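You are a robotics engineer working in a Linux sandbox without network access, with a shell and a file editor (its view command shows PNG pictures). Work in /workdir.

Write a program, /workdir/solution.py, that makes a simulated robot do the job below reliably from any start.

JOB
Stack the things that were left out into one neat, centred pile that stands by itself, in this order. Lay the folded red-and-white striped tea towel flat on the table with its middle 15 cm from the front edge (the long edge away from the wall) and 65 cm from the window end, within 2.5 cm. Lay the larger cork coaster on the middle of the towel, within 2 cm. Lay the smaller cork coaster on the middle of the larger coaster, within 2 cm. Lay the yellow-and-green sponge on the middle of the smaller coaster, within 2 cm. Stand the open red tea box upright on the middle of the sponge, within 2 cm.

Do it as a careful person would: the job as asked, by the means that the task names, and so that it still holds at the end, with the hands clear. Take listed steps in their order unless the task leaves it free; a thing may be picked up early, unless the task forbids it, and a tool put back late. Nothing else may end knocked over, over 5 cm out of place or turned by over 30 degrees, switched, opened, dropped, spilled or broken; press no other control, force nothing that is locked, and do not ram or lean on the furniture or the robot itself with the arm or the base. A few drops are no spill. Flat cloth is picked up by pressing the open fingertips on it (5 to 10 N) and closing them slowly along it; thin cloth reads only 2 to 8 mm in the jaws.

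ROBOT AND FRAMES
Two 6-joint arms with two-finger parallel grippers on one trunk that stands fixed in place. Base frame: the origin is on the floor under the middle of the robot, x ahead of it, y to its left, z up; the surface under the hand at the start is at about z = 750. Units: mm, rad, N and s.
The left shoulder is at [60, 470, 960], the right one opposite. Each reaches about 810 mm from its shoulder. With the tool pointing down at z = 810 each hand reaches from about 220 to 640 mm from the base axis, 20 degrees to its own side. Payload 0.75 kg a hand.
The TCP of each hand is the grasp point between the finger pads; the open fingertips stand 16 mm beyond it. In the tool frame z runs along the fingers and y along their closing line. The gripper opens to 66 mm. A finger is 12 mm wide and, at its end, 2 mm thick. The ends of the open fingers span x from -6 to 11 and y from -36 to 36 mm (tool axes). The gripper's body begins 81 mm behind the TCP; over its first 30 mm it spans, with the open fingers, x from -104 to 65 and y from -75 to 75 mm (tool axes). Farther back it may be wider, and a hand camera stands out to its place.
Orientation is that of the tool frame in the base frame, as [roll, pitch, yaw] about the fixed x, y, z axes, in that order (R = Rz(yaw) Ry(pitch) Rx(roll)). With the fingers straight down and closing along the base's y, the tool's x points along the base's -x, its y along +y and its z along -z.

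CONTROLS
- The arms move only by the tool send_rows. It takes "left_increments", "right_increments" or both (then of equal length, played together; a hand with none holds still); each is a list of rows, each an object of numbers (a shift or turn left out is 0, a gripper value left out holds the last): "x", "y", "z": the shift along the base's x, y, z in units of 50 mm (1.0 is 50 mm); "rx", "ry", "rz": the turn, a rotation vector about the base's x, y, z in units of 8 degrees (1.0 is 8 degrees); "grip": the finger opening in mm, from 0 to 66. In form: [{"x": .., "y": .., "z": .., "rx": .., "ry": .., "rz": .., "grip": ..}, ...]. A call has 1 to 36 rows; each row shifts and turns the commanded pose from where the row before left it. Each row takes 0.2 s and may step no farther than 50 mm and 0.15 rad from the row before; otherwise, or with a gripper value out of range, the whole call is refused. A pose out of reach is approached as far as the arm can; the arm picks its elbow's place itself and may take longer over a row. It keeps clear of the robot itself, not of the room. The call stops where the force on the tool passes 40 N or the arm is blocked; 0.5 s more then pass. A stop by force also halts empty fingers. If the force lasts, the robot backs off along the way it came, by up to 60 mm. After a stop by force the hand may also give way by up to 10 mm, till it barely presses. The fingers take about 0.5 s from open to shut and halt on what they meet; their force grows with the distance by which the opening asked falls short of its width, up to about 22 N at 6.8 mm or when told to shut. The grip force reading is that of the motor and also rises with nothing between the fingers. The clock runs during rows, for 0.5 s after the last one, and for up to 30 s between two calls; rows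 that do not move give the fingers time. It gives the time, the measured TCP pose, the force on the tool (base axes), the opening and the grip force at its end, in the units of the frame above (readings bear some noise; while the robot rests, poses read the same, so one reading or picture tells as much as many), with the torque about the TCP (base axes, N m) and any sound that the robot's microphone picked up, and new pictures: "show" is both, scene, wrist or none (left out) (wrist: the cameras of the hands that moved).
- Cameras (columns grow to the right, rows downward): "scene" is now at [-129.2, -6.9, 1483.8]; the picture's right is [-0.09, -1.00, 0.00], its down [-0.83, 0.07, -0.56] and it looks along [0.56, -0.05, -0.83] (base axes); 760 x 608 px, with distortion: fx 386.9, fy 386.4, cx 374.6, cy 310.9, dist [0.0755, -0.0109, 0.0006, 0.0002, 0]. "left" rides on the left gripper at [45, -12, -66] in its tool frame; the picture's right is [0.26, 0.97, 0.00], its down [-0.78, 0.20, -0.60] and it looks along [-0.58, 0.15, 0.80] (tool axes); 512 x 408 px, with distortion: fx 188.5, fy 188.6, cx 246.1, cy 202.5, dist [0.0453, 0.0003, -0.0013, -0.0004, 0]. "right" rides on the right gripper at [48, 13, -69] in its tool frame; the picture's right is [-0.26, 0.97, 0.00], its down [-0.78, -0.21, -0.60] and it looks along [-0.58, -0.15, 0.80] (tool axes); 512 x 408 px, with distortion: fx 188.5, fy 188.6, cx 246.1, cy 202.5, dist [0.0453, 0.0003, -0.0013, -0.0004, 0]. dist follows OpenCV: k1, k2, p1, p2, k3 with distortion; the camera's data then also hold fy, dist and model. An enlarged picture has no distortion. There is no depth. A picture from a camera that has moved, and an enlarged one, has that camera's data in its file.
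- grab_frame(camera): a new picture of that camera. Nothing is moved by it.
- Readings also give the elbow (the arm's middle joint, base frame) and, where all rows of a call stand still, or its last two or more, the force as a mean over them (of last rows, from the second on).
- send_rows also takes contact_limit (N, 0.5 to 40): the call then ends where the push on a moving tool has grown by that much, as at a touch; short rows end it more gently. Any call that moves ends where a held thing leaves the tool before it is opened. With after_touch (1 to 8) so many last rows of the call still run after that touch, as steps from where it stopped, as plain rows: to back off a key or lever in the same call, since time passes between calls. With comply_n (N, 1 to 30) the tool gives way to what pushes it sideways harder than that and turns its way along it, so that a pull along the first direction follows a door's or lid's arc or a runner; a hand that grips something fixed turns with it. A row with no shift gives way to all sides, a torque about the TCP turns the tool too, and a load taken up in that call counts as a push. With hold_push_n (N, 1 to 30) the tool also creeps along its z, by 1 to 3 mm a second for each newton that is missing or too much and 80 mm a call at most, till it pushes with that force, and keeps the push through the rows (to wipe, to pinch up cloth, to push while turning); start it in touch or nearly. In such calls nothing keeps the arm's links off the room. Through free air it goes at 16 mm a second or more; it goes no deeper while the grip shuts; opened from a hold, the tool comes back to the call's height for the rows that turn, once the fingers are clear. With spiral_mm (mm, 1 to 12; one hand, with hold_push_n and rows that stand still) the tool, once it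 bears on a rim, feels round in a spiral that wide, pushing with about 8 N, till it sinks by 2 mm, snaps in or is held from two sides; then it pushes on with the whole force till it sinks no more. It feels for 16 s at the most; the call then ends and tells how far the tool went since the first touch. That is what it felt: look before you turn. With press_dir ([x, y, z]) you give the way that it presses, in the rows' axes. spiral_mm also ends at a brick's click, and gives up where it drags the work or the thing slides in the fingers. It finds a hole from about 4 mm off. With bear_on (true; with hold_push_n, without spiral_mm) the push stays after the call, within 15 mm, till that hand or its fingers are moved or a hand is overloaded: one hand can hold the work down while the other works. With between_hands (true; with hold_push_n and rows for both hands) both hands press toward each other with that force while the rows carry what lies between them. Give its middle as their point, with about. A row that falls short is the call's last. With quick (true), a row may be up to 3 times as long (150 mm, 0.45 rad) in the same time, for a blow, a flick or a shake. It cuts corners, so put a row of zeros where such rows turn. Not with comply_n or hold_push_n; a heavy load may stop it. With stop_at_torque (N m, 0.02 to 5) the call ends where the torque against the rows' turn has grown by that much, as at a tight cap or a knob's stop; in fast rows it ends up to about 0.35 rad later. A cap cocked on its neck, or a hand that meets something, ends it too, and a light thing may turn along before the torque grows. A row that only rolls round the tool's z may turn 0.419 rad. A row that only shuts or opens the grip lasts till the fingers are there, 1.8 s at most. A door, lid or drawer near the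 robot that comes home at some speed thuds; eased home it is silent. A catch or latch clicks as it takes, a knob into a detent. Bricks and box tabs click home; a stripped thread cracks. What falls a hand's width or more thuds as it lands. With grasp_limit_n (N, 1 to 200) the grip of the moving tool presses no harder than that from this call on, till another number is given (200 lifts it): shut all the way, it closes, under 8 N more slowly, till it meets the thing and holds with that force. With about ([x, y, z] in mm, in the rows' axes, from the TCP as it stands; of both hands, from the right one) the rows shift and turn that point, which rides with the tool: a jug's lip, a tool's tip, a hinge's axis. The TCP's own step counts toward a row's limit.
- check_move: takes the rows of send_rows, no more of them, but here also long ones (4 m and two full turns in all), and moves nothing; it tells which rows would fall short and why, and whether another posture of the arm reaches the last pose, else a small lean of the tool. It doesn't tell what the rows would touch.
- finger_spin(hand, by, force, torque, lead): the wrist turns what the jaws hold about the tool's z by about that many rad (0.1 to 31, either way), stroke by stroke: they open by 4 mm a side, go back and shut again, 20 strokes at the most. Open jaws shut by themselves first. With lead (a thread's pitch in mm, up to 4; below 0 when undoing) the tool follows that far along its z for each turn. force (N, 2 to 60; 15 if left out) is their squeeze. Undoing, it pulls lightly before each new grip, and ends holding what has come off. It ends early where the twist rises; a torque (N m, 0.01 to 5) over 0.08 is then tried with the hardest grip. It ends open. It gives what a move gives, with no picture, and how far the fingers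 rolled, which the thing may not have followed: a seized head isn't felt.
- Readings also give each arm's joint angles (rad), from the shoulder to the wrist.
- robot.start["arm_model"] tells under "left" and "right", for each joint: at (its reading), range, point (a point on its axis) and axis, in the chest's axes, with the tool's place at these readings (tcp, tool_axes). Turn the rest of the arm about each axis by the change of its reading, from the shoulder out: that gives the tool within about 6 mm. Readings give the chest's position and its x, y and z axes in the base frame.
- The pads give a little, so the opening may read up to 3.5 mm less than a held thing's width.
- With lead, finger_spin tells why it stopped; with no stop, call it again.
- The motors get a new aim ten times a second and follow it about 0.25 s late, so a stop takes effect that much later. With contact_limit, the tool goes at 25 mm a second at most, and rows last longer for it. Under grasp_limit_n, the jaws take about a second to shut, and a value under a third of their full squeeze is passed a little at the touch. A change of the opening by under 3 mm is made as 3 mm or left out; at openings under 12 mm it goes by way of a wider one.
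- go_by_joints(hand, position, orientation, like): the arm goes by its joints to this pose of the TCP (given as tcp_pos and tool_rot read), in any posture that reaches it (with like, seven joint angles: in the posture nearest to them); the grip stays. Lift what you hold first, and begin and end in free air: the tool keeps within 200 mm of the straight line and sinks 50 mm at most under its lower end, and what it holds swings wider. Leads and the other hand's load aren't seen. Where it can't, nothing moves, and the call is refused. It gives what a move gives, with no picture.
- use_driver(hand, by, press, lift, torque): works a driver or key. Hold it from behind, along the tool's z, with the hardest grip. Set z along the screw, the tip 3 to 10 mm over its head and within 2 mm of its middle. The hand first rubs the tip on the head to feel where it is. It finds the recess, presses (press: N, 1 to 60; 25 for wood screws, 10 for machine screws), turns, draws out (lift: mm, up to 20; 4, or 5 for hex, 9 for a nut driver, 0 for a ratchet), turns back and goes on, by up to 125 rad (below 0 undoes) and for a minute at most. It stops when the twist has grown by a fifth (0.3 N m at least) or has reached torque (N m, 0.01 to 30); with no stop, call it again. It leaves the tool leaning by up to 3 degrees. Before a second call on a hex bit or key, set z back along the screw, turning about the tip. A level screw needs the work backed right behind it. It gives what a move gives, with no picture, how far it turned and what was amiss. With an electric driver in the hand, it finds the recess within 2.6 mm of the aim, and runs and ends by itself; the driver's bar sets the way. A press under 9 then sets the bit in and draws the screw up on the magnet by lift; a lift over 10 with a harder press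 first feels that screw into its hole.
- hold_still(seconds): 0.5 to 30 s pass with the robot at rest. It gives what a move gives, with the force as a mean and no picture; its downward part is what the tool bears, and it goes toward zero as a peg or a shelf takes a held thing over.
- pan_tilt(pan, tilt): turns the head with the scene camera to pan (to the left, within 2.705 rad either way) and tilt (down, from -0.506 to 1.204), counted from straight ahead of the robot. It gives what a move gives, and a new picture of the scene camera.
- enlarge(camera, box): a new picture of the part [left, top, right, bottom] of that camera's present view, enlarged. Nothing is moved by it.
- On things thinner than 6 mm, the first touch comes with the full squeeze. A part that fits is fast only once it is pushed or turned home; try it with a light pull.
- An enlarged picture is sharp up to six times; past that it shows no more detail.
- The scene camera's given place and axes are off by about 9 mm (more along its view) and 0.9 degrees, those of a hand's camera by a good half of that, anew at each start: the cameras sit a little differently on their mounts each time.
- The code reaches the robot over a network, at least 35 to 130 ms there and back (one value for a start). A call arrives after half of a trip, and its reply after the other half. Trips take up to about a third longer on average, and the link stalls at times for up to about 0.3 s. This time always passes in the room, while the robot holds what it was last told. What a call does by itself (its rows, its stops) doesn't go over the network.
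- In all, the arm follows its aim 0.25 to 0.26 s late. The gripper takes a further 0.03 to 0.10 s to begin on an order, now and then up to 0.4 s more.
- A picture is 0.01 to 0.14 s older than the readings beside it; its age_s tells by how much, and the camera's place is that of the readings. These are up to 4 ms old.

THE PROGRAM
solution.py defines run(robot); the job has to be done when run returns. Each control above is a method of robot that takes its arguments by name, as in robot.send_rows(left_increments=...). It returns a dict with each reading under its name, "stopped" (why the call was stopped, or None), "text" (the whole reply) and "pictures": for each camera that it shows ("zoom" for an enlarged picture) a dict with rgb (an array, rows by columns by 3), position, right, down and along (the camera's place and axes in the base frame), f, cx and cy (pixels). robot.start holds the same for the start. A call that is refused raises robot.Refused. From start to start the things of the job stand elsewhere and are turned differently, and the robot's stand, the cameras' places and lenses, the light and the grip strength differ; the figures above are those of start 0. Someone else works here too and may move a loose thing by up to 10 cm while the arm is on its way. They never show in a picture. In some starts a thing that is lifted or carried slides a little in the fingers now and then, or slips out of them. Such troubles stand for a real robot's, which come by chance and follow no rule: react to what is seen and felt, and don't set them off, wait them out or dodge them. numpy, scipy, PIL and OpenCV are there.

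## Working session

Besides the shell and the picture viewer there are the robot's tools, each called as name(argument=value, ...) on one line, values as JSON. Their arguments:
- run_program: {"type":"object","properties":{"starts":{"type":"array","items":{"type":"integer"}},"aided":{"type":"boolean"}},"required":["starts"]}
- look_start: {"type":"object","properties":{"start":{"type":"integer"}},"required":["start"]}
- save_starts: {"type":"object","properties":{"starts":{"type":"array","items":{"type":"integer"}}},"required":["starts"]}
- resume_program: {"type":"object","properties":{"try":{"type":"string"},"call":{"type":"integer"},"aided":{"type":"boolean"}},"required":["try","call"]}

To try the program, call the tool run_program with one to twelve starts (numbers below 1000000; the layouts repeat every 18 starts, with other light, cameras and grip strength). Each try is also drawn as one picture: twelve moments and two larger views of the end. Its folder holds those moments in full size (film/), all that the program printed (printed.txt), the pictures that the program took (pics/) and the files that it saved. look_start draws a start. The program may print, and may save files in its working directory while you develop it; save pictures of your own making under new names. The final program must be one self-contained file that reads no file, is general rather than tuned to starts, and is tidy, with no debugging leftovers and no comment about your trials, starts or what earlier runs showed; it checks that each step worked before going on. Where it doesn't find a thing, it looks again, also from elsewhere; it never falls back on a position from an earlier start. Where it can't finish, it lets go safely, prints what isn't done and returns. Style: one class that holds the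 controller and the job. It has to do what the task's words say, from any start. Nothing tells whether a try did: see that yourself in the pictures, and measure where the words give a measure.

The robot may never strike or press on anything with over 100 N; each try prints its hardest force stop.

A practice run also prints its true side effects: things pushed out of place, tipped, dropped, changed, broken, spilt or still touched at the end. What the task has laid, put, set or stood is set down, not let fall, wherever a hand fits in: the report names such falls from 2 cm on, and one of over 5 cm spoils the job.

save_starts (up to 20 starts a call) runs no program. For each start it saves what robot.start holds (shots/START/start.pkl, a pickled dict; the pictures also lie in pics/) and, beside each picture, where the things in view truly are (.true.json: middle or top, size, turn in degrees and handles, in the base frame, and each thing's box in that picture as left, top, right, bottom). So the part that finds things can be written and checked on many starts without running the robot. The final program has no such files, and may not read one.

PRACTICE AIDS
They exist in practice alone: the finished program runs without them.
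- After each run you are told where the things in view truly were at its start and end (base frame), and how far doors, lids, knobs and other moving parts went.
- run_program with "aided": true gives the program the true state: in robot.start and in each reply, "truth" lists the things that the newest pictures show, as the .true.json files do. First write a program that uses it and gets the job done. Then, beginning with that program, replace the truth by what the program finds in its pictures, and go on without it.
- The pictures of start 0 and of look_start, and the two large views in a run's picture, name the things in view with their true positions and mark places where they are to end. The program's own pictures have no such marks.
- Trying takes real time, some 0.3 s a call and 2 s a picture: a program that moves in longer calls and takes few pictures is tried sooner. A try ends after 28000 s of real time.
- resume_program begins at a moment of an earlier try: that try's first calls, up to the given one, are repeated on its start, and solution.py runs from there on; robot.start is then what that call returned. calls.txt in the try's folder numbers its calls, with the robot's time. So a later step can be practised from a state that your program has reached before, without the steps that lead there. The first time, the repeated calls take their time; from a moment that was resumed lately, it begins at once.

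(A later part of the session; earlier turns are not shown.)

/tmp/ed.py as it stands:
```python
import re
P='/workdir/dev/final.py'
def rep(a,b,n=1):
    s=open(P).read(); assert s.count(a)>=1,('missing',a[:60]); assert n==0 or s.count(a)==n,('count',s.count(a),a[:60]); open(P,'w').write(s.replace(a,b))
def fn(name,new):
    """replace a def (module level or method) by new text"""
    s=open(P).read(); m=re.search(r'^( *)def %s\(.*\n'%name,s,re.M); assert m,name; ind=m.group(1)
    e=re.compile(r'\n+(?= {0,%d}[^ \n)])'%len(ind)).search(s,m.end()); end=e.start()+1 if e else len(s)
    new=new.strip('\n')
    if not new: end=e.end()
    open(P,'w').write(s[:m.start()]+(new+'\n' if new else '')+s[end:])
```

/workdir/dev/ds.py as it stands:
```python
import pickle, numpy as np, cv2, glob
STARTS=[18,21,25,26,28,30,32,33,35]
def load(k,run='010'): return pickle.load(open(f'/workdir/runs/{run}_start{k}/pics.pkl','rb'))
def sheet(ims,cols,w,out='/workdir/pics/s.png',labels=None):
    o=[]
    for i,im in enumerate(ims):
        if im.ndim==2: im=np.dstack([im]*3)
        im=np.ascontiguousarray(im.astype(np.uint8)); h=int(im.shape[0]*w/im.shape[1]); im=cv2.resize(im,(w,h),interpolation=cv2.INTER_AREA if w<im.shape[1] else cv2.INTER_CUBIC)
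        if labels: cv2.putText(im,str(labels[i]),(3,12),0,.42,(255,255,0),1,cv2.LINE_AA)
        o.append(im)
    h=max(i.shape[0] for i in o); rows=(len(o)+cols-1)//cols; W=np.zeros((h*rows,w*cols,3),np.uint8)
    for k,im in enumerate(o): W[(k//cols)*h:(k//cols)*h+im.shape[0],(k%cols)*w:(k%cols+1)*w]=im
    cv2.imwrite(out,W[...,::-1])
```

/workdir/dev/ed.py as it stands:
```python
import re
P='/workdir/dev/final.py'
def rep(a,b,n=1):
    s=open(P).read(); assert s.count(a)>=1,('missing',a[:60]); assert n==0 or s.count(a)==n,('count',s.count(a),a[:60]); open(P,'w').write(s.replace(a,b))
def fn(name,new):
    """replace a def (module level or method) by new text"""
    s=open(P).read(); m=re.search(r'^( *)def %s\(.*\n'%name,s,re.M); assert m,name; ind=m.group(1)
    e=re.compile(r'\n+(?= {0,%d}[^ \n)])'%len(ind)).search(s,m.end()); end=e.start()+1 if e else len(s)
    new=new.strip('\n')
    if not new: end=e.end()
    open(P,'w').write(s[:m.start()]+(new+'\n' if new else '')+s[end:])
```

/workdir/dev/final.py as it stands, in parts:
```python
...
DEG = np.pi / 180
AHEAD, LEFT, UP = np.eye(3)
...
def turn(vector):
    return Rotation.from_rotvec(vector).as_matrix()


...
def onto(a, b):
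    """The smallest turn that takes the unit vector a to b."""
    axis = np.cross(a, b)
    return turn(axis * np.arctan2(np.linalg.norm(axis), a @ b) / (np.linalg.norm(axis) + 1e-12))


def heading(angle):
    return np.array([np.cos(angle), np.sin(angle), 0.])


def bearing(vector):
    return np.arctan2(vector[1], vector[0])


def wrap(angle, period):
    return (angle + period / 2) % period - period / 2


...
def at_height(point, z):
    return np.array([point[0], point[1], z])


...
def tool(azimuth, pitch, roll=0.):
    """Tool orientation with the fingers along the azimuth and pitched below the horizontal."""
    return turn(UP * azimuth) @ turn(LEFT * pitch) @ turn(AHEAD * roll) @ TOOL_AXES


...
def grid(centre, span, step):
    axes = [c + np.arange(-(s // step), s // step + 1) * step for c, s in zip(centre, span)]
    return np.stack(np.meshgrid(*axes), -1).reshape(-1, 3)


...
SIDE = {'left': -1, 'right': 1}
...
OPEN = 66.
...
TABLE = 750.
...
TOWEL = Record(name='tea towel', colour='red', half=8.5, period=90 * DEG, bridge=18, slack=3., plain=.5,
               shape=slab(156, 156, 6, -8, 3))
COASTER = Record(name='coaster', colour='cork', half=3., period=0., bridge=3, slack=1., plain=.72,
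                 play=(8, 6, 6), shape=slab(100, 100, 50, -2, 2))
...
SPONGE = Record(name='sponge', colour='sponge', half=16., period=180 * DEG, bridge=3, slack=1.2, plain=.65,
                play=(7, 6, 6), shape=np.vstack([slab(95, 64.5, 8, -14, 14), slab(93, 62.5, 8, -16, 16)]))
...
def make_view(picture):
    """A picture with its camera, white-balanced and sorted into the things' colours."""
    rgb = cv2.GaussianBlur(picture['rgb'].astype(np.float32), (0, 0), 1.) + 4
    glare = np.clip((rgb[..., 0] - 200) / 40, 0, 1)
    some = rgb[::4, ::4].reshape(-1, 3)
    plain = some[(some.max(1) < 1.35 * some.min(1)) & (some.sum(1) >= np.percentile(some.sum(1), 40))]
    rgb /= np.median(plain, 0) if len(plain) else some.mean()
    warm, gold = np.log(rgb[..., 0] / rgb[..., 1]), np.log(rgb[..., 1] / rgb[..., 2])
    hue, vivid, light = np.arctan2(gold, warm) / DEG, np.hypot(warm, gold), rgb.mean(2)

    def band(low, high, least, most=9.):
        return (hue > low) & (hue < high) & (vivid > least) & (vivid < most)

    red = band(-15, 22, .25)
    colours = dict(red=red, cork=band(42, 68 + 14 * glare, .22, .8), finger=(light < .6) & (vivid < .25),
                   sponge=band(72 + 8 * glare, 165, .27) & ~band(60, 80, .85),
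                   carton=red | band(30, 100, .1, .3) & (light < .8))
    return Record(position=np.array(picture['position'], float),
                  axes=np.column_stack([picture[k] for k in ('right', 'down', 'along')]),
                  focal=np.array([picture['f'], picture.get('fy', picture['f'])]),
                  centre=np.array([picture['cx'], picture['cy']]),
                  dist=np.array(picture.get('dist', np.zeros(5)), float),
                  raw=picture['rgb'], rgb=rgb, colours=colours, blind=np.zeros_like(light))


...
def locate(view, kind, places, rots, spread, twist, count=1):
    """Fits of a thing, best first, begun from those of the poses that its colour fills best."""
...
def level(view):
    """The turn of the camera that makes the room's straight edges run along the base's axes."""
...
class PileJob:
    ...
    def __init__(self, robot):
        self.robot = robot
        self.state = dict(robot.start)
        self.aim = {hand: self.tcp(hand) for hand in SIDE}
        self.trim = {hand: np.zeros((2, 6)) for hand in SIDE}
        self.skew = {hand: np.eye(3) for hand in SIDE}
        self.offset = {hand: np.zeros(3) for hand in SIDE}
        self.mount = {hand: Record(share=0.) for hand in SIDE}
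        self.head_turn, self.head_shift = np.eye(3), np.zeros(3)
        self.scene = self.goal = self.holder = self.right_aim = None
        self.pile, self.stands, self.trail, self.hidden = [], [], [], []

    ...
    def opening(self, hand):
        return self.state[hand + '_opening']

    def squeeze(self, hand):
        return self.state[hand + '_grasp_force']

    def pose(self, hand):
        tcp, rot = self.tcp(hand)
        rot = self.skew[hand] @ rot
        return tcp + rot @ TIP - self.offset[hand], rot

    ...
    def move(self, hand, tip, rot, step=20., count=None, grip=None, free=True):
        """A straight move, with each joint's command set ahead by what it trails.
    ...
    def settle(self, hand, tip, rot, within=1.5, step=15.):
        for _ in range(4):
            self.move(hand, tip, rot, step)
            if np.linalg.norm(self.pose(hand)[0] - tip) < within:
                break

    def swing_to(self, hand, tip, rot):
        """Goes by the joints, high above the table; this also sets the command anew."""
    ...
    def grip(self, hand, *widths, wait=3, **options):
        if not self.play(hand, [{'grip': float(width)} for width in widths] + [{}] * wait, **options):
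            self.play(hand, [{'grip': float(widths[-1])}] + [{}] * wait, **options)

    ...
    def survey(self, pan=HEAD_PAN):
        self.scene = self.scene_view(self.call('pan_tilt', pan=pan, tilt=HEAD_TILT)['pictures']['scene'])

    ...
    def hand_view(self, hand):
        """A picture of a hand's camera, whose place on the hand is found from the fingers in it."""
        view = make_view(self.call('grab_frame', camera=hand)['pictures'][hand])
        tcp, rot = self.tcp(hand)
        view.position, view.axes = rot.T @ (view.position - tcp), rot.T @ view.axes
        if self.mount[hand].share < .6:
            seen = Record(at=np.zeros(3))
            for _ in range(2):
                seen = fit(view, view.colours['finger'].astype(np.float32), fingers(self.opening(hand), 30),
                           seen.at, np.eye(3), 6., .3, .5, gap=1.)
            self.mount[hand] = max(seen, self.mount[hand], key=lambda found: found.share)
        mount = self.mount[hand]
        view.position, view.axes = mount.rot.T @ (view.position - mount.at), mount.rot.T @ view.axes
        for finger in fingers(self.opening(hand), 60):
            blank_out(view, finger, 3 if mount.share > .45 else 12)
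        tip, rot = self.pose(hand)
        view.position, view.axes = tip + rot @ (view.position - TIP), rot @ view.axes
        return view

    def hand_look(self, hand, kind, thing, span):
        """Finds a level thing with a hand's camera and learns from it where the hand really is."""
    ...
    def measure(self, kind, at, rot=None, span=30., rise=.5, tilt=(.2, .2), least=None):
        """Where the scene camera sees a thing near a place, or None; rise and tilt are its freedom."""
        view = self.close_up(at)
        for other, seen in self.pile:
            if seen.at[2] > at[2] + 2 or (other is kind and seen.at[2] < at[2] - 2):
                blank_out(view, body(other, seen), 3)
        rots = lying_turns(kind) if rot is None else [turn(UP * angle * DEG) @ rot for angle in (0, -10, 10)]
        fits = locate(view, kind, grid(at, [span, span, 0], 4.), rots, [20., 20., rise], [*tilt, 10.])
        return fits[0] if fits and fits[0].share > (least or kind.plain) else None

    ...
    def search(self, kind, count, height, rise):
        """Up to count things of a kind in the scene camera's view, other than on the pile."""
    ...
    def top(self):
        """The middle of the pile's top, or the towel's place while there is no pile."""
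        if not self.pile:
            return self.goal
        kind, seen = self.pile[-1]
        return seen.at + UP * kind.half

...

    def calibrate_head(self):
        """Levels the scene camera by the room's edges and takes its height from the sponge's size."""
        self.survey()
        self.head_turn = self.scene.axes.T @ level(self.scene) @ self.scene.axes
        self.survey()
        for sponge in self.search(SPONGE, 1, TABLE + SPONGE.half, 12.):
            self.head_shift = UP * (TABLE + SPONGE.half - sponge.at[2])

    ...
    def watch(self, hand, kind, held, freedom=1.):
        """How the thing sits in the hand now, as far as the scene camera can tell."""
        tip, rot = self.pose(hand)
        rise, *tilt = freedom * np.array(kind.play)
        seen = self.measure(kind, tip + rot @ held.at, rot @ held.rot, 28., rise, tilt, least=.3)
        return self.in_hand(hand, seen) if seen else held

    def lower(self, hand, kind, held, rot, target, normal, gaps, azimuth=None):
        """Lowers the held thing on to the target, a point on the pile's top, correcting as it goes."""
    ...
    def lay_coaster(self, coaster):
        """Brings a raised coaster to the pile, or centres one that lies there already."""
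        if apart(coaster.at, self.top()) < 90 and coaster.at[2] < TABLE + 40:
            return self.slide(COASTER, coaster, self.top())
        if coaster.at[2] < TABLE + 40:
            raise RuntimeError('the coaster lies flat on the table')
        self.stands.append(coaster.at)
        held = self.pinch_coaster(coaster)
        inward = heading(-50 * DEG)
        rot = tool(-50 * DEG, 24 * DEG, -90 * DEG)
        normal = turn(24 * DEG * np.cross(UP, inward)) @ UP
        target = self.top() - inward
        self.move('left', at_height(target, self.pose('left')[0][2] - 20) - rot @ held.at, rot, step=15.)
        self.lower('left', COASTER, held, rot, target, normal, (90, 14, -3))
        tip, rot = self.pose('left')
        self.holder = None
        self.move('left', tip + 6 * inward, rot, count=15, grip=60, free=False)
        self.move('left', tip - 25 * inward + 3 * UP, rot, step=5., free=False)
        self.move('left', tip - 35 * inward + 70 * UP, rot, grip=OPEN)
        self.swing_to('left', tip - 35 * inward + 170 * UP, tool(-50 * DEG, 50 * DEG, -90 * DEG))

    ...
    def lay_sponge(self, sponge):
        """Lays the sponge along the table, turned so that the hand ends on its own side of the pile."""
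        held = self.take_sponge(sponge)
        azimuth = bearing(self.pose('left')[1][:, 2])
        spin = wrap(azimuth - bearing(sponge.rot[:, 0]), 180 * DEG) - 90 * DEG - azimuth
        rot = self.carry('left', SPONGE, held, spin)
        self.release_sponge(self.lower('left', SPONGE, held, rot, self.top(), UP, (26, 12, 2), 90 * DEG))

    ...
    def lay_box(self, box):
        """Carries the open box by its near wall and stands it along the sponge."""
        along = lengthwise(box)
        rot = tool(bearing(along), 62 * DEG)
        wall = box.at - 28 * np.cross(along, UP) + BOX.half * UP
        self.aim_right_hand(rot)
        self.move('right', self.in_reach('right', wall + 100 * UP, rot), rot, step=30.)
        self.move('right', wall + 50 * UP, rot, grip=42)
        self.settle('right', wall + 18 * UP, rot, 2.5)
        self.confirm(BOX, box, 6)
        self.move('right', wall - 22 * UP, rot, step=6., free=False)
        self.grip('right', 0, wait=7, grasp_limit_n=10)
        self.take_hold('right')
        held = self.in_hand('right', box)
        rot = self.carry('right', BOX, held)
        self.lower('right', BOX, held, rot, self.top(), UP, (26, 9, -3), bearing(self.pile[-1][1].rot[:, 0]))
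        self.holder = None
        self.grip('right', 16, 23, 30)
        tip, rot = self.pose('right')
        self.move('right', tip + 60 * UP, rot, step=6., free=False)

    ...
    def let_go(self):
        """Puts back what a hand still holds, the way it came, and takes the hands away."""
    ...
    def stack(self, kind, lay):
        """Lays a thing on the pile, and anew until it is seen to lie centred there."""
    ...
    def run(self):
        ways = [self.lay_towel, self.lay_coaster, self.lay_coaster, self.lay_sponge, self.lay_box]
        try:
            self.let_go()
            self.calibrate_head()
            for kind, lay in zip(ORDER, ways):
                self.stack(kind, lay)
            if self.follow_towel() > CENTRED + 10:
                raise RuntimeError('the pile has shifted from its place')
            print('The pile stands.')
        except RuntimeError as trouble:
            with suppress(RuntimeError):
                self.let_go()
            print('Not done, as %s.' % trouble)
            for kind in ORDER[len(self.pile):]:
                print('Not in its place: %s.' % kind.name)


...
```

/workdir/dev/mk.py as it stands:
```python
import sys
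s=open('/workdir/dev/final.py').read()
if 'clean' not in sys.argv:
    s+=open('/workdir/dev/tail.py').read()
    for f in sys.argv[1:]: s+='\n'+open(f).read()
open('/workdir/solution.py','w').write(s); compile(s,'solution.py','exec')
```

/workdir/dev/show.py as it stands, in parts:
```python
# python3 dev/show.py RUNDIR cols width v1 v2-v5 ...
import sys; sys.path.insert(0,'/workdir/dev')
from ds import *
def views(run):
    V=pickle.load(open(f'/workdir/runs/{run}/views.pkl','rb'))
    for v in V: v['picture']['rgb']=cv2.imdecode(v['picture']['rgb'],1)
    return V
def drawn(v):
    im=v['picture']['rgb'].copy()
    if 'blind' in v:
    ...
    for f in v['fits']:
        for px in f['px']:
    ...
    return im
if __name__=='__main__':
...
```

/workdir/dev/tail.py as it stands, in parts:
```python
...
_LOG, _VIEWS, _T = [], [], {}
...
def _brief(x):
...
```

View /workdir/pics/s.png

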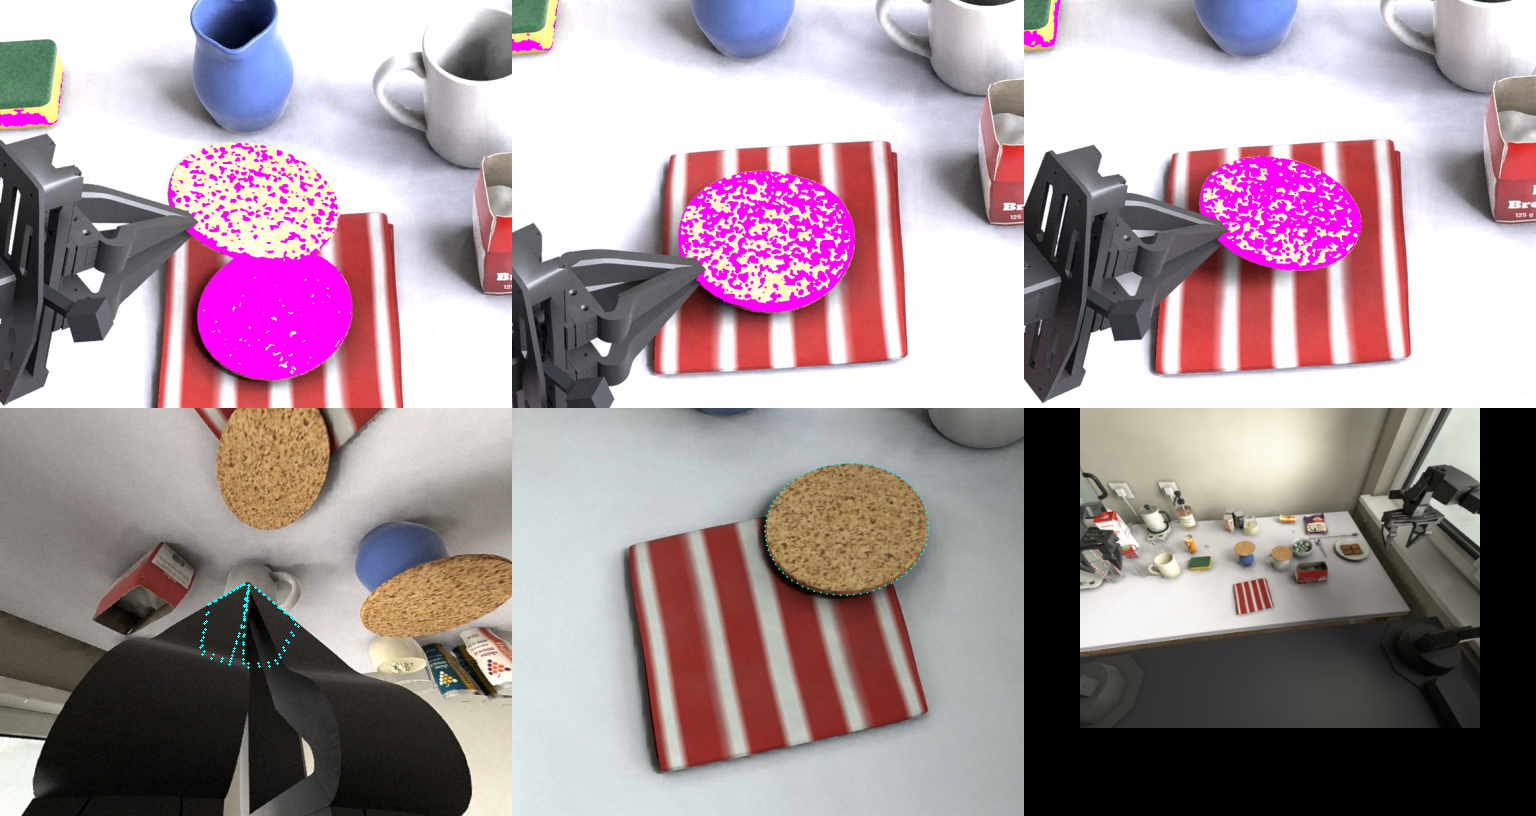

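```bash
cd /workdir
ls shots | tr '\n' ' '; python3 - <<'E'
import json,glob
for s in range(18):
    f=glob.glob(f'/workdir/shots/{s}/pics/*scene*.true.json')
    if not f: continue
    T=json.load(open(f[0])); T=T if isinstance(T,list) else T.get('things',T)
    d={t['name']:t for t in T}
    c=[t for t in T if 'coaster' in t['name']]; x0=min(t['centre'][0] for t in c)-300
    o=[]
    for t in T:
        if any(k in t['name'] for k in('towel','sponge','tea box')): o.append('%s %d,%d y%s'%(t['name'][-5:],t['centre'][0]-x0,t['centre'][1],t.get('yaw')))
    print(s,x0,o)
    if s==0: print([(t['name'],t.get('centre'),t.get('size')) for t in T if t.get('centre') and t['centre'][0]<720 and abs(t['centre'][1])<520])
E
sed -n '/== lay_coaster/,$p' runs/020_start63/log.txt | grep -v "#" | cut -c1-170 | sed -n 12,30p
```

```text
0 1 10 11 12 13 14 15 16 17 2 3 4 5 6 7 8 9 0 200.0 ['towel 89,324 y66.0', 'ponge 375,260 yNone', 'a box 195,-156 y-90.0']
[('folded tea towel', [289.0, 324.0, 758.0], [158.0, 164.0, 17.0]), ('coaster', [500.0, -100.0, 848.0], [100.0, 100.0, 6.0]), ('coaster', [550.0, 70.0, 853.0], [100.0, 100.0, 6.0]), ('sponge', [575.0, 260.0, 766.0], None), ('tea box', [395.0, -156.0, 789.0], [140.0, 66.0, 78.0]), ('mug', [510.0, -82.0, 797.0], [116.0, 78.0, 95.0]), ('milk jug', [568.0, 70.0, 800.0], [115.0, 75.0, 100.0]), ('mug', [520.0, 445.0, 797.0], [116.0, 78.0, 95.0]), ('green ice cream ball', [581.0, -188.0, 779.0], [24.0, 24.0, 24.0]), ('blue ice cream ball', [563.0, -220.0, 779.0], [24.0, 24.0, 24.0]), ('blue ice cream ball', [580.0, -208.0, 767.0], [24.0, 24.0, 24.0]), ('green ice cream ball', [578.0, -233.0, 767.0], [24.0, 24.0, 24.0]), ('green ice cream ball', [618.0, -188.0, 779.0], [24.0, 24.0, 24.0]), ('small bowl', [600.0, -220.0, 773.0], [116.0, 116.0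, 47.0]), ('green ice cream ball', [600.0, -220.0, 767.0], [24.0, 24.0, 24.0])]
1 250.0 ['towel 77,249 y-161.0', 'ponge 267,289 yNone', 'a box 144,-282 y-90.0']
2 250.0 ['towel 78,298 y-69.0', 'ponge 304,256 yNone', 'a box 155,-192 y-90.0']
3 250.0 ['towel 125,234 y-168.0', 'ponge 366,193 yNone', 'a box 120,-247 y-90.0']
4 250.0 ['towel 128,308 y117.0', 'ponge 359,296 yNone', 'a box 216,-229 y-90.0']
5 250.0 ['towel 100,365 y-118.0', 'ponge 345,218 yNone', 'a box 119,-362 y-90.0']
6 250.0 ['towel 102,271 y10.0', 'ponge 314,308 yNone', 'a box 58,-153 y-90.0']
7 250.0 ['towel 120,250 y-90.0', 'ponge 343,177 yNone', 'a box 171,-113 y-90.0']
8 250.0 ['towel 62,232 y-93.0', 'ponge 218,344 yNone', 'a box 49,-278 y-90.0']
9 300.0 ['towel 112,314 y-76.0', 'ponge 281,247 yNone', 'a box 35,-327 y-90.0']
10 300.0 ['towel 102,191 y7.0', 'ponge 347,310 yNone', 'a box 154,-124 y-90.0']
11 200.0 ['towel 83,327 y88.0', 'ponge 399,202 yNone', 'a box 112,-275 y-90.0']
12 200.0 ['towel 153,177 y-66.0', 'ponge 341,196 yNone', 'a box 69,-250 y-90.0']
13 250.0 ['towel 154,159 y0.0', 'ponge 347,293 yNone', 'a box 70,-222 y-90.0']
14 250.0 ['towel 161,143 y-120.0', 'ponge 351,173 yNone', 'a box 98,-162 y-90.0']
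15 300.0 ['towel 78,381 y174.0', 'ponge 258,227 yNone', 'a box 49,-275 y-90.0']
16 250.0 ['towel 180,159 y-171.0', 'ponge 344,268 yNone', 'a box 63,-329 y-90.0']
17 250.0 ['towel 123,235 y-69.0', 'ponge 367,277 yNone', 'a box 30,-247 y-90.0']
 v18 measure coaster exp [453.3 46.1 769.5] <[450.1 47. 769.3] yaw 0 tilt 0.1 sup 0.98 sh 0.98> TRUE [445.0, 46.0, 770.0] yaw -78.0 tilt 0
 v19 measure tea towel exp [453.3 46.1 758. ] <[453.7 46. 757.4] yaw -0 tilt 0.4 sup 0.99 sh 0.99> TRUE [449.0, 46.0, 758.0] yaw -91.0 tilt 0
 v21 measure coaster exp [670.3 73.8 841.4] <[657.6 71. 850.1] yaw -2 tilt 0.1 sup 1.00 sh 1.00> TRUE [650.0, 70.0, 853.0] yaw -90.0 tilt 0
== lay_coaster <[657.6 71. 850.1] yaw -2 tilt 0.1 sup 1.00 sh 1.00>
== pinch_coaster <[657.6 71. 850.1] yaw -2 tilt 0.1 sup 1.00 sh 1.00>
 v22 look coaster off [-4.6 -0.7 -0.9] skew [-1.1 0.5 0. ] sup 1.00 sh 1.00 mount 0.48 [-2.7 1.2 2.7]
 v23 look coaster off [-4.5 -0.7 -0.1] skew [-1.2 0.7 0. ] sup 0.91 sh 0.91 mount 0.48 [-2.7 1.2 2.7]
 v24 look coaster off [-5. -0.3 0.5] skew [-1.1 0.8 0. ] sup 0.94 sh 0.94 mount 0.48 [-2.7 1.2 2.7]
== lower left coaster
 v25 measure coaster exp [449. 48.5 883.2] <[452.3 48.6 883.8] yaw -137 tilt 22.1 sup 1.00 sh 0.84> TRUE [445.0, 47.0, 887.0] yaw -95.0 tilt 23
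 watch <[-2.6 -1.4 43.1] yaw -0 tilt 92.0>
 v26 measure coaster exp [449.7 48.1 808.4] <[449.9 47.7 808.2] yaw -135 tilt 25.1 sup 0.99 sh 0.43> TRUE [443.0, 47.0, 810.0] yaw -95.0 tilt 25
 watch <[-2.5 -1.4 43.6] yaw -0 tilt 91.0>
== let_go
 v27 measure coaster exp [450.1 47. 775.3] None TRUE [445.0, 46.0, 776.0] yaw -93.0 tilt 0
 v28 measure coaster exp [450.1 47. 775.3] <[450.2 46.9 775.2] yaw 1 tilt 0.1 sup 0.99 sh 0.99> TRUE [445.0, 46.0, 776.0] yaw -93.0 tilt 0
 v29 measure tea towel exp [453.3 46.1 758. ] <[453.7 46. 757.4] yaw -0 tilt 0.4 sup 0.99 sh 0.99> TRUE [449.0, 46.0, 758.0] yaw -91.0 tilt 0
 v31 measure sponge exp [586.5 250.2 766. ] <[585.1 247.2 766. ] yaw 90 tilt 0.0 sup 0.98 sh 0.98> TRUE [581.0, 247.0, 766.0] yaw None tilt None
== lay_sponge <[585.1 247.2 766. ] yaw 90 tilt 0.0 sup 0.98 sh 0.98>
```

```bash
cd /workdir; cp dev/final.py dev/final_v2.py; cat > /tmp/e.py <<'E'
import sys; sys.path.insert(0,'/workdir/dev')
from ed import *
rep("cork=band(42, 68 + 14 * glare, .22, .8), finger=(light < .6) & (vivid < .25),",
    "cork=band(42, 68 + 26 * glare, .22 - .08 * glare, .8), finger=(light < .6) & (vivid < .25),")
rep("if fits and fits[0].share > (least or kind.plain) else None","if fits and fits[0].share > (least or kind.plain) and fits[0].support > .5 else None")
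rep("if self.mount[hand].share < .6:","if self.mount[hand].share < .6 and self.opening(hand) > OPEN - 3:")
fn('calibrate_head','''    def calibrate(self):
        """Levels the scene camera by the room's edges and takes its height from the sponge's size.

        The hands' cameras are placed now, while the fingers stand out against the light table.
        """
        self.survey()
        self.head_turn = self.scene.axes.T @ level(self.scene) @ self.scene.axes
        self.survey()
        for sponge in self.search(SPONGE, 1, TABLE + SPONGE.half, 12.):
            self.head_shift = UP * (TABLE + SPONGE.half - sponge.at[2])
        for hand in SIDE:
            self.hand_view(hand)
''')
rep("self.calibrate_head()","self.calibrate()")
fn('lower','''    def lower(self, hand, kind, held, rot, way, normal, azimuth=None):
        """Brings the held thing's underside to each point of the way, correcting for how it sits."""
        for leg, point in enumerate(way, 1):
            rot = onto((rot @ held.rot)[:, 2], normal) @ rot
            if azimuth is not None:
                rot = turn(UP * wrap(azimuth - bearing((rot @ held.rot)[:, 0]), kind.period)) @ rot
            tip = point - (kind.shape @ (rot @ held.rot)[2]).min() * UP - rot @ held.at
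            if leg == len(way):
                self.move(hand, tip, rot, step=4., free=False)
            else:
                self.settle(hand, tip, rot, 2.5)
                held = self.watch(hand, kind, held, 1. if leg == 1 else .3)
        return held

    def above_pile(self, *gaps):
        return [self.top() + gap * UP for gap in gaps]
''')
rep('''        target = self.top() - inward
        self.move('left', at_height(target, self.pose('left')[0][2] - 20) - rot @ held.at, rot, step=15.)
        self.lower('left', COASTER, held, rot, target, normal, (90, 14, -3))
''','''        clear = coaster.at + 105 * heading(bearing(self.top() + 330 * LEFT - coaster.at))
        self.move('left', clear + 36 * UP - rot @ held.at, rot, step=15.)
        way = [at_height(clear, self.top()[2] + 22)] + self.above_pile(14, -3)
        self.lower('left', COASTER, held, rot, way, normal)
''')
rep("rot, self.top(), UP, (26, 12, 2), 90 * DEG))","rot, self.above_pile(26, 12, 2), UP, 90 * DEG))")
rep("rot, self.top(), UP, (26, 9, -3), bearing","rot, self.above_pile(26, 9, -3), UP, bearing")
E
python3 /tmp/e.py; sed -i "s/calibrate_head/calibrate/g" dev/tail.py
cat > dev/t11.py <<'E'
# refit all cork fits of recent runs with the present mask
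import sys,glob,re; sys.path.insert(0,'/workdir/dev')
from show import *
import final as F
for run in sorted(glob.glob('/workdir/runs/020_*')):
    V=views(run.split('/')[-1]); out=[]
    for l in open(run+'/log.txt'):
        m=re.match(r' v(\d+) (measure|look) coaster',l)
        if not m or not V[int(m[1])]['fits']: continue
        v=V[int(m[1])]; w=F.make_view(v['picture']); w.position,w.axes=v['cam']
        w.blind=np.unpackbits(v['blind'])[:w.blind.size].reshape(w.blind.shape).astype(np.float32)
        f=v['fits'][-1]; held=f['rot0'][2,2]<.97
        r=F.locate(w,F.COASTER,F.grid(f['at0'],[24,24,0],4.),[f['rot0']],[20,20,8 if held else .5] if m[2]=='measure' else 15.,[6,6,10] if held else [.2,.2,10] if m[2]=='measure' else [3,3,6])
        if not r: out.append('v%s none(%.2f)'%(m[1],f['share'])); continue
        r=r[0]
        if abs(r.share-f['share'])>.08 or np.linalg.norm((r.at-f['at'])[:2])>1.5: out.append('v%s %.2f>%.2f d%s'%(m[1],f['share'],r.share,np.round(r.at-f['at'])))
    print(run[-7:],out)
E
python3 dev/t11.py
```

```text
start47 ['v15 1.00>1.00 d[ 8.  1. -8.]', 'v16 1.00>0.99 d[ 9. -1. -9.]', 'v25 1.00>1.00 d[ 9.  1. -9.]']
start54 ['v14 0.98>0.60 d[ 19.  -5. -20.]', 'v15 0.93>0.43 d[ 22.   1. -23.]', 'v19 0.65>0.86 d[ 0. -0.  0.]', 'v24 0.93>0.44 d[ 23.   1. -23.]', 'v28 0.30>0.68 d[-26.   3.  22.]', 'v29 0.23>0.30 d[-7.  2.  0.]', 'v40 0.00>0.00 d[-8.  0.  0.]', 'v43 0.00>0.00 d[-12.   4.   0.]']
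start55 ['v11 0.99>0.75 d[ 14.  -3. -14.]', 'v12 0.99>0.98 d[ 11.   1. -10.]', 'v19 0.99>0.98 d[ 12.   1. -10.]', 'v20 0.99>0.71 d[ 15.  -3. -14.]', 'v27 0.99>0.98 d[ 11.   1. -10.]', 'v28 1.00>0.65 d[ 17.  -1. -16.]', 'v35 0.99>0.98 d[ 12.   1. -11.]', 'v36 1.00>0.77 d[ 15.  -2. -14.]', 'v43 0.99>0.97 d[ 11.   1. -10.]', 'v44 1.00>0.81 d[ 14.  -2. -14.]']
start56 ['v11 0.99>1.00 d[ 7. -1. -6.]', 'v12 1.00>1.00 d[ 7.  1. -6.]', 'v21 1.00>1.00 d[ 8.  1. -7.]']
start57 ['v11 0.99>0.99 d[ 11.   1. -10.]', 'v12 0.99>0.88 d[ 13.  -2. -13.]', 'v21 0.99>0.97 d[ 12.   1. -10.]', 'v24 0.83>0.75 d[-0.  0.  0.]']
start58 ['v12 1.00>1.00 d[ 11.   1. -10.]', 'v13 1.00>1.00 d[ 8. -1. -8.]']
start59 ['v11 0.98>0.80 d[ 13.  -2. -13.]', 'v12 1.00>1.00 d[ 11.   1. -10.]', 'v21 1.00>1.00 d[ 12.   1. -10.]']
start60 ['v10 0.99>0.99 d[ 8. -1. -8.]', 'v11 0.99>0.98 d[10.  1. -9.]', 'v20 0.99>0.99 d[10.  1. -9.]', 'v25 0.51>0.50 d[ 2.  0. -3.]', 'v27 0.77>0.98 d[-2. -0.  1.]']
start61 ['v11 0.99>0.98 d[ 11.  -1. -11.]', 'v12 1.00>0.99 d[ 9.  1. -8.]', 'v17 0.85>0.85 d[ 2.  0. -2.]', 'v21 1.00>1.00 d[ 9.  1. -8.]']
start62 ['v10 1.00>1.00 d[ 7.  1. -6.]', 'v11 0.99>0.98 d[ 5. -1. -5.]', 'v20 1.00>1.00 d[ 7.  1. -6.]']
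start63 ['v11 0.99>1.00 d[ 9. -1. -8.]', 'v12 1.00>1.00 d[10.  1. -8.]', 'v21 1.00>1.00 d[10.  1. -8.]', 'v28 0.99>0.65 d[-1. -0.  0.]']
start64 ['v10 0.99>0.96 d[ 12.  -2. -11.]', 'v11 1.00>0.99 d[10.  1. -9.]', 'v20 1.00>0.99 d[10.  1. -9.]']
```

```bash
cd /workdir; cat > dev/x3.py <<'E'
def EXPERIMENT(job):
    job.let_go(); job.calibrate(); job.stack(TOWEL, job.lay_towel)
    def drop(hand, kind, held, rot, way, normal, azimuth=None):
        job.holder = None
        job.grip('left', 40)
        raise RuntimeError('dropped')
    job.lower = drop
    job.survey()
    for c in sorted(job.search(COASTER, 2, TABLE + 80, 60.), key=lambda s: s.at[1]):
        try: job.lay_coaster(c)
        except RuntimeError as e: print(e)
        job.let_go(); job.survey()
        print('call', _T['n'], [(t['centre'], t.get('tilt')) for t in _T['truth'] if 'coaster' in t['name']], [_brief(s) for s in job.search(COASTER, 2, TABLE + 80, 60.)])
E
python3 dev/mk.py dev/x3.py
```

```text
(no output)
```

run_program(starts=[7,10,11], aided=true)

```text
start 7: the program ran to its end; ended at 91 s after 67 calls; force stops 0; side effects: coaster was dropped, not set down; mat was dropped, not set down; coaster was let fall 10 cm into its place; coaster was let fall 13 cm into its place; picture: runs/021_start7/film.png
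truly, at the start (base frame, mm): folded tea towel middle [370.0, 250.0, 758.0], turned -90.0 degrees; table top [630.0, 150.0, 750.0], turned -90.0 degrees; coaster middle [550.0, -100.0, 848.0], turned -90.0 degrees; coaster middle [600.0, 70.0, 853.0], turned -90.0 degrees; sponge middle [593.0, 177.0, 766.0]; tea box middle [421.0, -113.0, 789.0], turned -90.0 degrees; mug middle [560.0, -82.0, 797.0], turned 90.0 degrees; milk jug middle [618.0, 70.0, 800.0], turned 0.0 degrees; blue ice cream ball middle [613.0, -220.0, 779.0], turned -10.0 degrees; green ice cream ball middle [631.0, -188.0, 779.0], turned -50.0 degrees; mug middle [570.0, 445.0, 797.0], turned 110.0 degrees; blue ice cream ball middle [630.0, -208.0, 767.0], turned 110.0 degrees; small bowl middle [650.0, -220.0, 773.0], turned -90.0 degrees; green ice cream ball middle [650.0, -220.0, 767.0], turned -90.0 degrees; green ice cream ball middle [668.0, -188.0, 779.0], turned -90.0 degrees; green ice cream ball middle [649.0, -245.0, 767.0], turned -50.0 degrees
truly, at the end (base frame, mm): folded tea towel middle [400.0, 47.0, 758.0], turned -90.0 degrees; table top [630.0, 150.0, 750.0], turned -90.0 degrees; coaster middle [496.0, 39.0, 764.0], turned -80.0 degrees; coaster middle [490.0, 205.0, 753.0], turned -105.0 degrees; sponge middle [590.0, 177.0, 766.0]; tea box middle [421.0, -113.0, 789.0], turned -90.0 degrees; mug middle [570.0, 445.0, 797.0], turned 110.0 degrees; tall glass middle [590.0, 550.0, 825.0], turned -90.0 degrees; cocoa biscuit middle [605.0, -459.0, 761.0], turned -90.0 degrees; pint glass middle [569.0, 661.0, 825.0], turned -90.0 degrees; cocoa biscuit middle [605.0, -511.0, 761.0], turned -86.0 degrees; side plate middle [625.0, -485.0, 760.0], turned -90.0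 degrees; cocoa biscuit middle [645.0, -459.0, 761.0], turned -94.0 degrees
truly, parts that move: window handle turns from 0 (shut) to 90 (open) degrees: 0 at the start, 0 to 0 on the way, 0 at the end
dropped
call 43 [([496.0, 39.0, 765.0], 14), ([600.0, 70.0, 853.0], 0)] ['<[597.2  76.1 850.8] yaw -2 tilt 0.0 sup 1.00 sh 1.00>']
dropped
call 63 [([496.0, 39.0, 764.0], 14), ([490.0, 205.0, 753.0], 0)] ['<[486.8 211.3 750.9] yaw -11 tilt 0.1 sup 0.99 sh 0.99>']

start 10: the program ran to its end; ended at 91 s after 63 calls; force stops 0; side effects: coaster was dropped, not set down; mat was dropped, not set down; coaster was let fall 11 cm into its place; coaster was let fall 12 cm into its place; picture: runs/021_start10/film.png
truly, at the start (base frame, mm): folded tea towel middle [402.0, 191.0, 758.0], turned 7.0 degrees; table top [680.0, 150.0, 750.0], turned -90.0 degrees; coaster middle [600.0, -100.0, 848.0], turned -90.0 degrees; coaster middle [650.0, 70.0, 853.0], turned -90.0 degrees; sponge middle [647.0, 310.0, 766.0]; tea box middle [454.0, -124.0, 789.0], turned -90.0 degrees; mug middle [610.0, -82.0, 797.0], turned 90.0 degrees; blue ice cream ball middle [663.0, -220.0, 779.0], turned -10.0 degrees; milk jug middle [668.0, 70.0, 800.0], turned 0.0 degrees; green ice cream ball middle [681.0, -188.0, 779.0], turned -50.0 degrees; small bowl middle [700.0, -220.0, 773.0], turned -90.0 degrees; green ice cream ball middle [700.0, -221.0, 767.0], turned -90.0 degrees; green ice cream ball middle [718.0, -188.0, 779.0], turned -90.0 degrees; green ice cream ball middle [699.0, -245.0, 767.0], turned -50.0 degrees
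truly, at the end (base frame, mm): folded tea towel middle [450.0, 47.0, 758.0], turned 0.0 degrees; table top [680.0, 150.0, 750.0], turned -90.0 degrees; coaster middle [521.0, 53.0, 770.0], turned -79.0 degrees; coaster middle [590.0, 160.0, 753.0], turned -94.0 degrees; sponge middle [647.0, 310.0, 766.0]; tea box middle [454.0, -124.0, 789.0], turned -90.0 degrees; mug middle [620.0, 445.0, 797.0], turned 110.0 degrees; paper straw middle [595.0, 680.0, 858.0], turned 145.0 degrees; tall glass middle [640.0, 550.0, 825.0], turned -90.0 degrees
dropped
call 43 [([521.0, 53.0, 770.0], 0), ([650.0, 70.0, 853.0], 0)] ['<[656.9  70.1 852.4] yaw -3 tilt 0.0 sup 1.00 sh 1.00>', '<[527.2  53.8 769.6] yaw 1 tilt 0.0 sup 0.98 sh 0.98>']
dropped
call 61 [([521.0, 53.0, 770.0], 0), ([590.0, 160.0, 753.0], 0)] ['<[527.1  53.8 769.7] yaw 1 tilt 0.0 sup 0.98 sh 0.98>', '<[594.7 160.  754.5] yaw -0 tilt 0.1 sup 0.99 sh 0.99>']

start 11: the program ran to its end; ended at 91 s after 68 calls; force stops 0; side effects: coaster was dropped, not set down; mat was dropped, not set down; coaster was let fall 11 cm into its place; coaster was let fall 12 cm into its place; picture: runs/021_start11/film.png
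truly, at the start (base frame, mm): folded tea towel middle [283.0, 327.0, 758.0], turned 88.0 degrees; table top [580.0, 150.0, 750.0], turned -90.0 degrees; coaster middle [500.0, -100.0, 848.0], turned -90.0 degrees; coaster middle [550.0, 70.0, 853.0], turned -90.0 degrees; sponge middle [599.0, 202.0, 766.0]; tea box middle [312.0, -275.0, 789.0], turned -90.0 degrees; mug middle [510.0, -82.0, 797.0], turned 90.0 degrees; blue ice cream ball middle [563.0, -220.0, 779.0], turned -10.0 degrees; green ice cream ball middle [581.0, -188.0, 779.0], turned -50.0 degrees; milk jug middle [568.0, 70.0, 800.0], turned 0.0 degrees; blue ice cream ball middle [580.0, -208.0, 767.0], turned 110.0 degrees; green ice cream ball middle [578.0, -233.0, 767.0], turned 150.0 degrees; green ice cream ball middle [600.0, -195.0, 767.0], turned 70.0 degrees; green ice cream ball middle [618.0, -188.0, 779.0], turned -90.0 degrees; small bowl middle [600.0, -220.0, 773.0], turned -90.0 degrees; green ice cream ball middle [600.0, -220.0, 767.0], turned -90.0 degrees
truly, at the end (base frame, mm): folded tea towel middle [353.0, 48.0, 758.0], turned 92.0 degrees; table top [580.0, 150.0, 750.0], turned -90.0 degrees; coaster middle [425.0, 53.0, 770.0], turned -72.0 degrees; coaster middle [427.0, 227.0, 753.0], turned -89.0 degrees; sponge middle [599.0, 202.0, 766.0]; tea box middle [312.0, -275.0, 789.0], turned -90.0 degrees; mug middle [520.0, 445.0, 797.0], turned 110.0 degrees; tall glass middle [540.0, 550.0, 825.0], turned -90.0 degrees; paper straw middle [495.0, 680.0, 858.0], turned 145.0 degrees; cocoa biscuit middle [555.0, -459.0, 761.0], turned -90.0 degrees; paper straw middle [548.0, 671.0, 858.0], turned 15.0 degrees; cocoa biscuit middle [555.0, -511.0, 761.0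], turned -86.0 degrees; pint glass middle [519.0, 661.0, 825.0], turned -90.0 degrees; side plate middle [575.0, -485.0, 760.0], turned -90.0 degrees; cocoa biscuit middle [595.0, -459.0, 761.0], turned -94.0 degrees; cocoa biscuit middle [595.0, -511.0, 761.0], turned -86.0 degrees
dropped
call 46 [([425.0, 53.0, 770.0], 0), ([550.0, 70.0, 853.0], 0)] ['<[539.7  77.3 852.5] yaw -3 tilt 0.0 sup 1.00 sh 1.00>', '<[414.1  59.5 769.3] yaw 0 tilt 0.1 sup 0.99 sh 0.99>']
dropped
call 66 [([425.0, 53.0, 770.0], 0), ([427.0, 227.0, 753.0], 0)] ['<[416.9 234.4 751.8] yaw -2 tilt 0.1 sup 1.00 sh 1.00>', '<[414.   59.5 769.3] yaw 0 tilt 0.1 sup 0.99 sh 0.99>']
```

```bash
cd /workdir
cat > dev/x4.py <<'E'
def EXPERIMENT(job):
    job.let_go(); job.calibrate()
    c = min(job.search(COASTER, 2, TABLE + 10, 60.), key=lambda s: s.at[2])
    for limit, pitch, az in ((4, 90, 0), (20, 80, -90), (8, 100, 90)):
        inward = heading(az * DEG); rot = tool(az * DEG, pitch * DEG)
        if az == 90: rot = tool(-90 * DEG, 80 * DEG)
        job.swing_to('left', c.at - 30 * inward + 130 * UP, rot); job.grip('left', OPEN)
        job.settle('left', c.at - 50 * inward + 45 * UP, rot); job.hand_look('left', COASTER, c, 30.)
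        if az == 90: break
        job.settle('left', c.at - 52 * inward + 10 * UP, rot)
        job.move('left', c.at - 52 * inward - 3 * UP, rot, step=4., free=False)
        job.move('left', c.at - 39 * inward - 3 * UP, rot, step=3., free=False)
        job.measure(COASTER, c.at, least=.2)
        job.grip('left', 55, wait=8, grasp_limit_n=limit)
        job.measure(COASTER, c.at, least=.2)
        print(limit, job.opening('left'), job.squeeze('left'))
        job.move('left', c.at - 39 * inward + 12 * UP, rot, step=3., free=False)
        job.measure(COASTER, c.at, least=.2)
        job.grip('left', OPEN); job.let_go()
        c = job.measure(COASTER, c.at); print(_brief(c))
E
python3 dev/mk.py dev/x4.py
```

```text
(no output)
```

resume_program(try="runs/021_start11", call=66, aided=true)

```text
start 11: the program ran to its end; ended at 95 s after 4 calls; force stops 0; side effects: coaster was dropped, not set down; mat was dropped, not set down; coaster was let fall 11 cm into its place; coaster was let fall 12 cm into its place; picture: runs/022_start11/film.png
truly, at the start (base frame, mm): folded tea towel middle [283.0, 327.0, 758.0], turned 88.0 degrees; table top [580.0, 150.0, 750.0], turned -90.0 degrees; coaster middle [500.0, -100.0, 848.0], turned -90.0 degrees; coaster middle [550.0, 70.0, 853.0], turned -90.0 degrees; sponge middle [599.0, 202.0, 766.0]; tea box middle [312.0, -275.0, 789.0], turned -90.0 degrees; mug middle [510.0, -82.0, 797.0], turned 90.0 degrees; blue ice cream ball middle [563.0, -220.0, 779.0], turned -10.0 degrees; green ice cream ball middle [581.0, -188.0, 779.0], turned -50.0 degrees; milk jug middle [568.0, 70.0, 800.0], turned 0.0 degrees; blue ice cream ball middle [580.0, -208.0, 767.0], turned 110.0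 degrees; green ice cream ball middle [578.0, -233.0, 767.0], turned 150.0 degrees; green ice cream ball middle [600.0, -195.0, 767.0], turned 70.0 degrees; green ice cream ball middle [618.0, -188.0, 779.0], turned -90.0 degrees; small bowl middle [600.0, -220.0, 773.0], turned -90.0 degrees; green ice cream ball middle [600.0, -220.0, 767.0], turned -90.0 degrees
truly, at the end (base frame, mm): folded tea towel middle [353.0, 48.0, 758.0], turned 92.0 degrees; table top [580.0, 150.0, 750.0], turned -90.0 degrees; coaster middle [426.0, 54.0, 770.0], turned -74.0 degrees; coaster middle [422.0, 235.0, 753.0], turned -88.0 degrees; sponge middle [599.0, 202.0, 766.0]; tea box middle [312.0, -275.0, 789.0], turned -90.0 degrees; mug middle [520.0, 445.0, 797.0], turned 110.0 degrees; tall glass middle [540.0, 550.0, 825.0], turned -90.0 degrees; paper straw middle [495.0, 680.0, 858.0], turned 145.0 degrees; cocoa biscuit middle [555.0, -459.0, 761.0], turned -90.0 degrees; paper straw middle [548.0, 671.0, 858.0], turned 15.0 degrees; cocoa biscuit middle [555.0, -511.0, 761.0], turned -86.0 degrees; paper straw middle [542.0, 682.0, 858.0], turned 48.0 degrees; pint glass middle [519.0, 661.0, 825.0], turned -90.0 degrees; side plate middle [575.0, -485.0, 760.0], turned -90.0 degrees; cocoa biscuit middle [595.0, -459.0, 761.0], turned -94.0 degrees
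   self.hand_view(hand)
    ~~~~~~~~~~~~~~^^^^^^
  File "solution.py", line 1010, in g
    try: r = f(self, *a, **k)
             ~^^^^^^^^^^^^^^^
  File "solution.py", line 568, in hand_view
    view.position, view.axes = mount.rot.T @ (view.position - mount.at), mount.rot.T @ view.axes
                               ^^^^^^^^^
AttributeError: 'types.SimpleNamespace' object has no attribute 'rot'
```

```bash
cd /workdir; python3 - <<'E'
import sys; sys.path.insert(0,'/workdir/dev')
from ed import *
rep("{hand: Record(share=0.) for hand in SIDE}","{hand: Record(at=np.zeros(3), rot=np.eye(3), share=0.) for hand in SIDE}")
E
sed -i "s/job.let_go(); job.calibrate()/job.let_go(); job.grip('left', OPEN); job.calibrate()/" dev/x4.py; python3 dev/mk.py dev/x4.py
```

```text
(no output)
```

resume_program(try="runs/021_start11", call=66, aided=true)

```text
start 11: the program ran to its end; ended at 157 s after 55 calls; force stops 0; side effects: coaster was dropped, not set down; mat was dropped, not set down; coaster was let fall 11 cm into its place; coaster was let fall 12 cm into its place; picture: runs/023_start11/film.png
truly, at the start (base frame, mm): folded tea towel middle [283.0, 327.0, 758.0], turned 88.0 degrees; table top [580.0, 150.0, 750.0], turned -90.0 degrees; coaster middle [500.0, -100.0, 848.0], turned -90.0 degrees; coaster middle [550.0, 70.0, 853.0], turned -90.0 degrees; sponge middle [599.0, 202.0, 766.0]; tea box middle [312.0, -275.0, 789.0], turned -90.0 degrees; mug middle [510.0, -82.0, 797.0], turned 90.0 degrees; blue ice cream ball middle [563.0, -220.0, 779.0], turned -10.0 degrees; green ice cream ball middle [581.0, -188.0, 779.0], turned -50.0 degrees; milk jug middle [568.0, 70.0, 800.0], turned 0.0 degrees; blue ice cream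 ball middle [580.0, -208.0, 767.0], turned 110.0 degrees; green ice cream ball middle [578.0, -233.0, 767.0], turned 150.0 degrees; green ice cream ball middle [600.0, -195.0, 767.0], turned 70.0 degrees; green ice cream ball middle [618.0, -188.0, 779.0], turned -90.0 degrees; small bowl middle [600.0, -220.0, 773.0], turned -90.0 degrees; green ice cream ball middle [600.0, -220.0, 767.0], turned -90.0 degrees
truly, at the end (base frame, mm): folded tea towel middle [353.0, 48.0, 758.0], turned 92.0 degrees; table top [580.0, 150.0, 750.0], turned -90.0 degrees; coaster middle [426.0, 54.0, 770.0], turned -74.0 degrees; coaster middle [431.0, 230.0, 753.0], turned -90.0 degrees; sponge middle [599.0, 202.0, 766.0]; tea box middle [312.0, -275.0, 789.0], turned -90.0 degrees; milk jug middle [568.0, 70.0, 800.0], turned 0.0 degrees; mug middle [520.0, 445.0, 797.0], turned 110.0 degrees; mug middle [510.0, -82.0, 797.0], turned 90.0 degrees; opened yoghurt bottle middle [665.0, 350.0, 799.0], turned 80.0 degrees; round glass middle [660.0, 480.0, 796.0], turned -90.0 degrees; tall glass middle [540.0, 550.0, 825.0], turned -90.0 degrees; cocoa biscuit middle [555.0, -459.0, 761.0], turned -90.0 degrees; cocoa biscuit middle [555.0, -511.0, 761.0], turned -86.0 degrees; white yoghurt bottle middle [826.0, 159.0, 799.0], turned 110.0 degrees; green ice cream ball middle [581.0, -188.0, 779.0], turned -50.0 degrees
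4 55.7 1.9
<[415.6 240.6 752. ] yaw -1 tilt 0.1 sup 1.00 sh 1.00>
20 55.4 0.0
<[420.  237.2 751.9] yaw -0 tilt 0.1 sup 0.99 sh 0.99>
```

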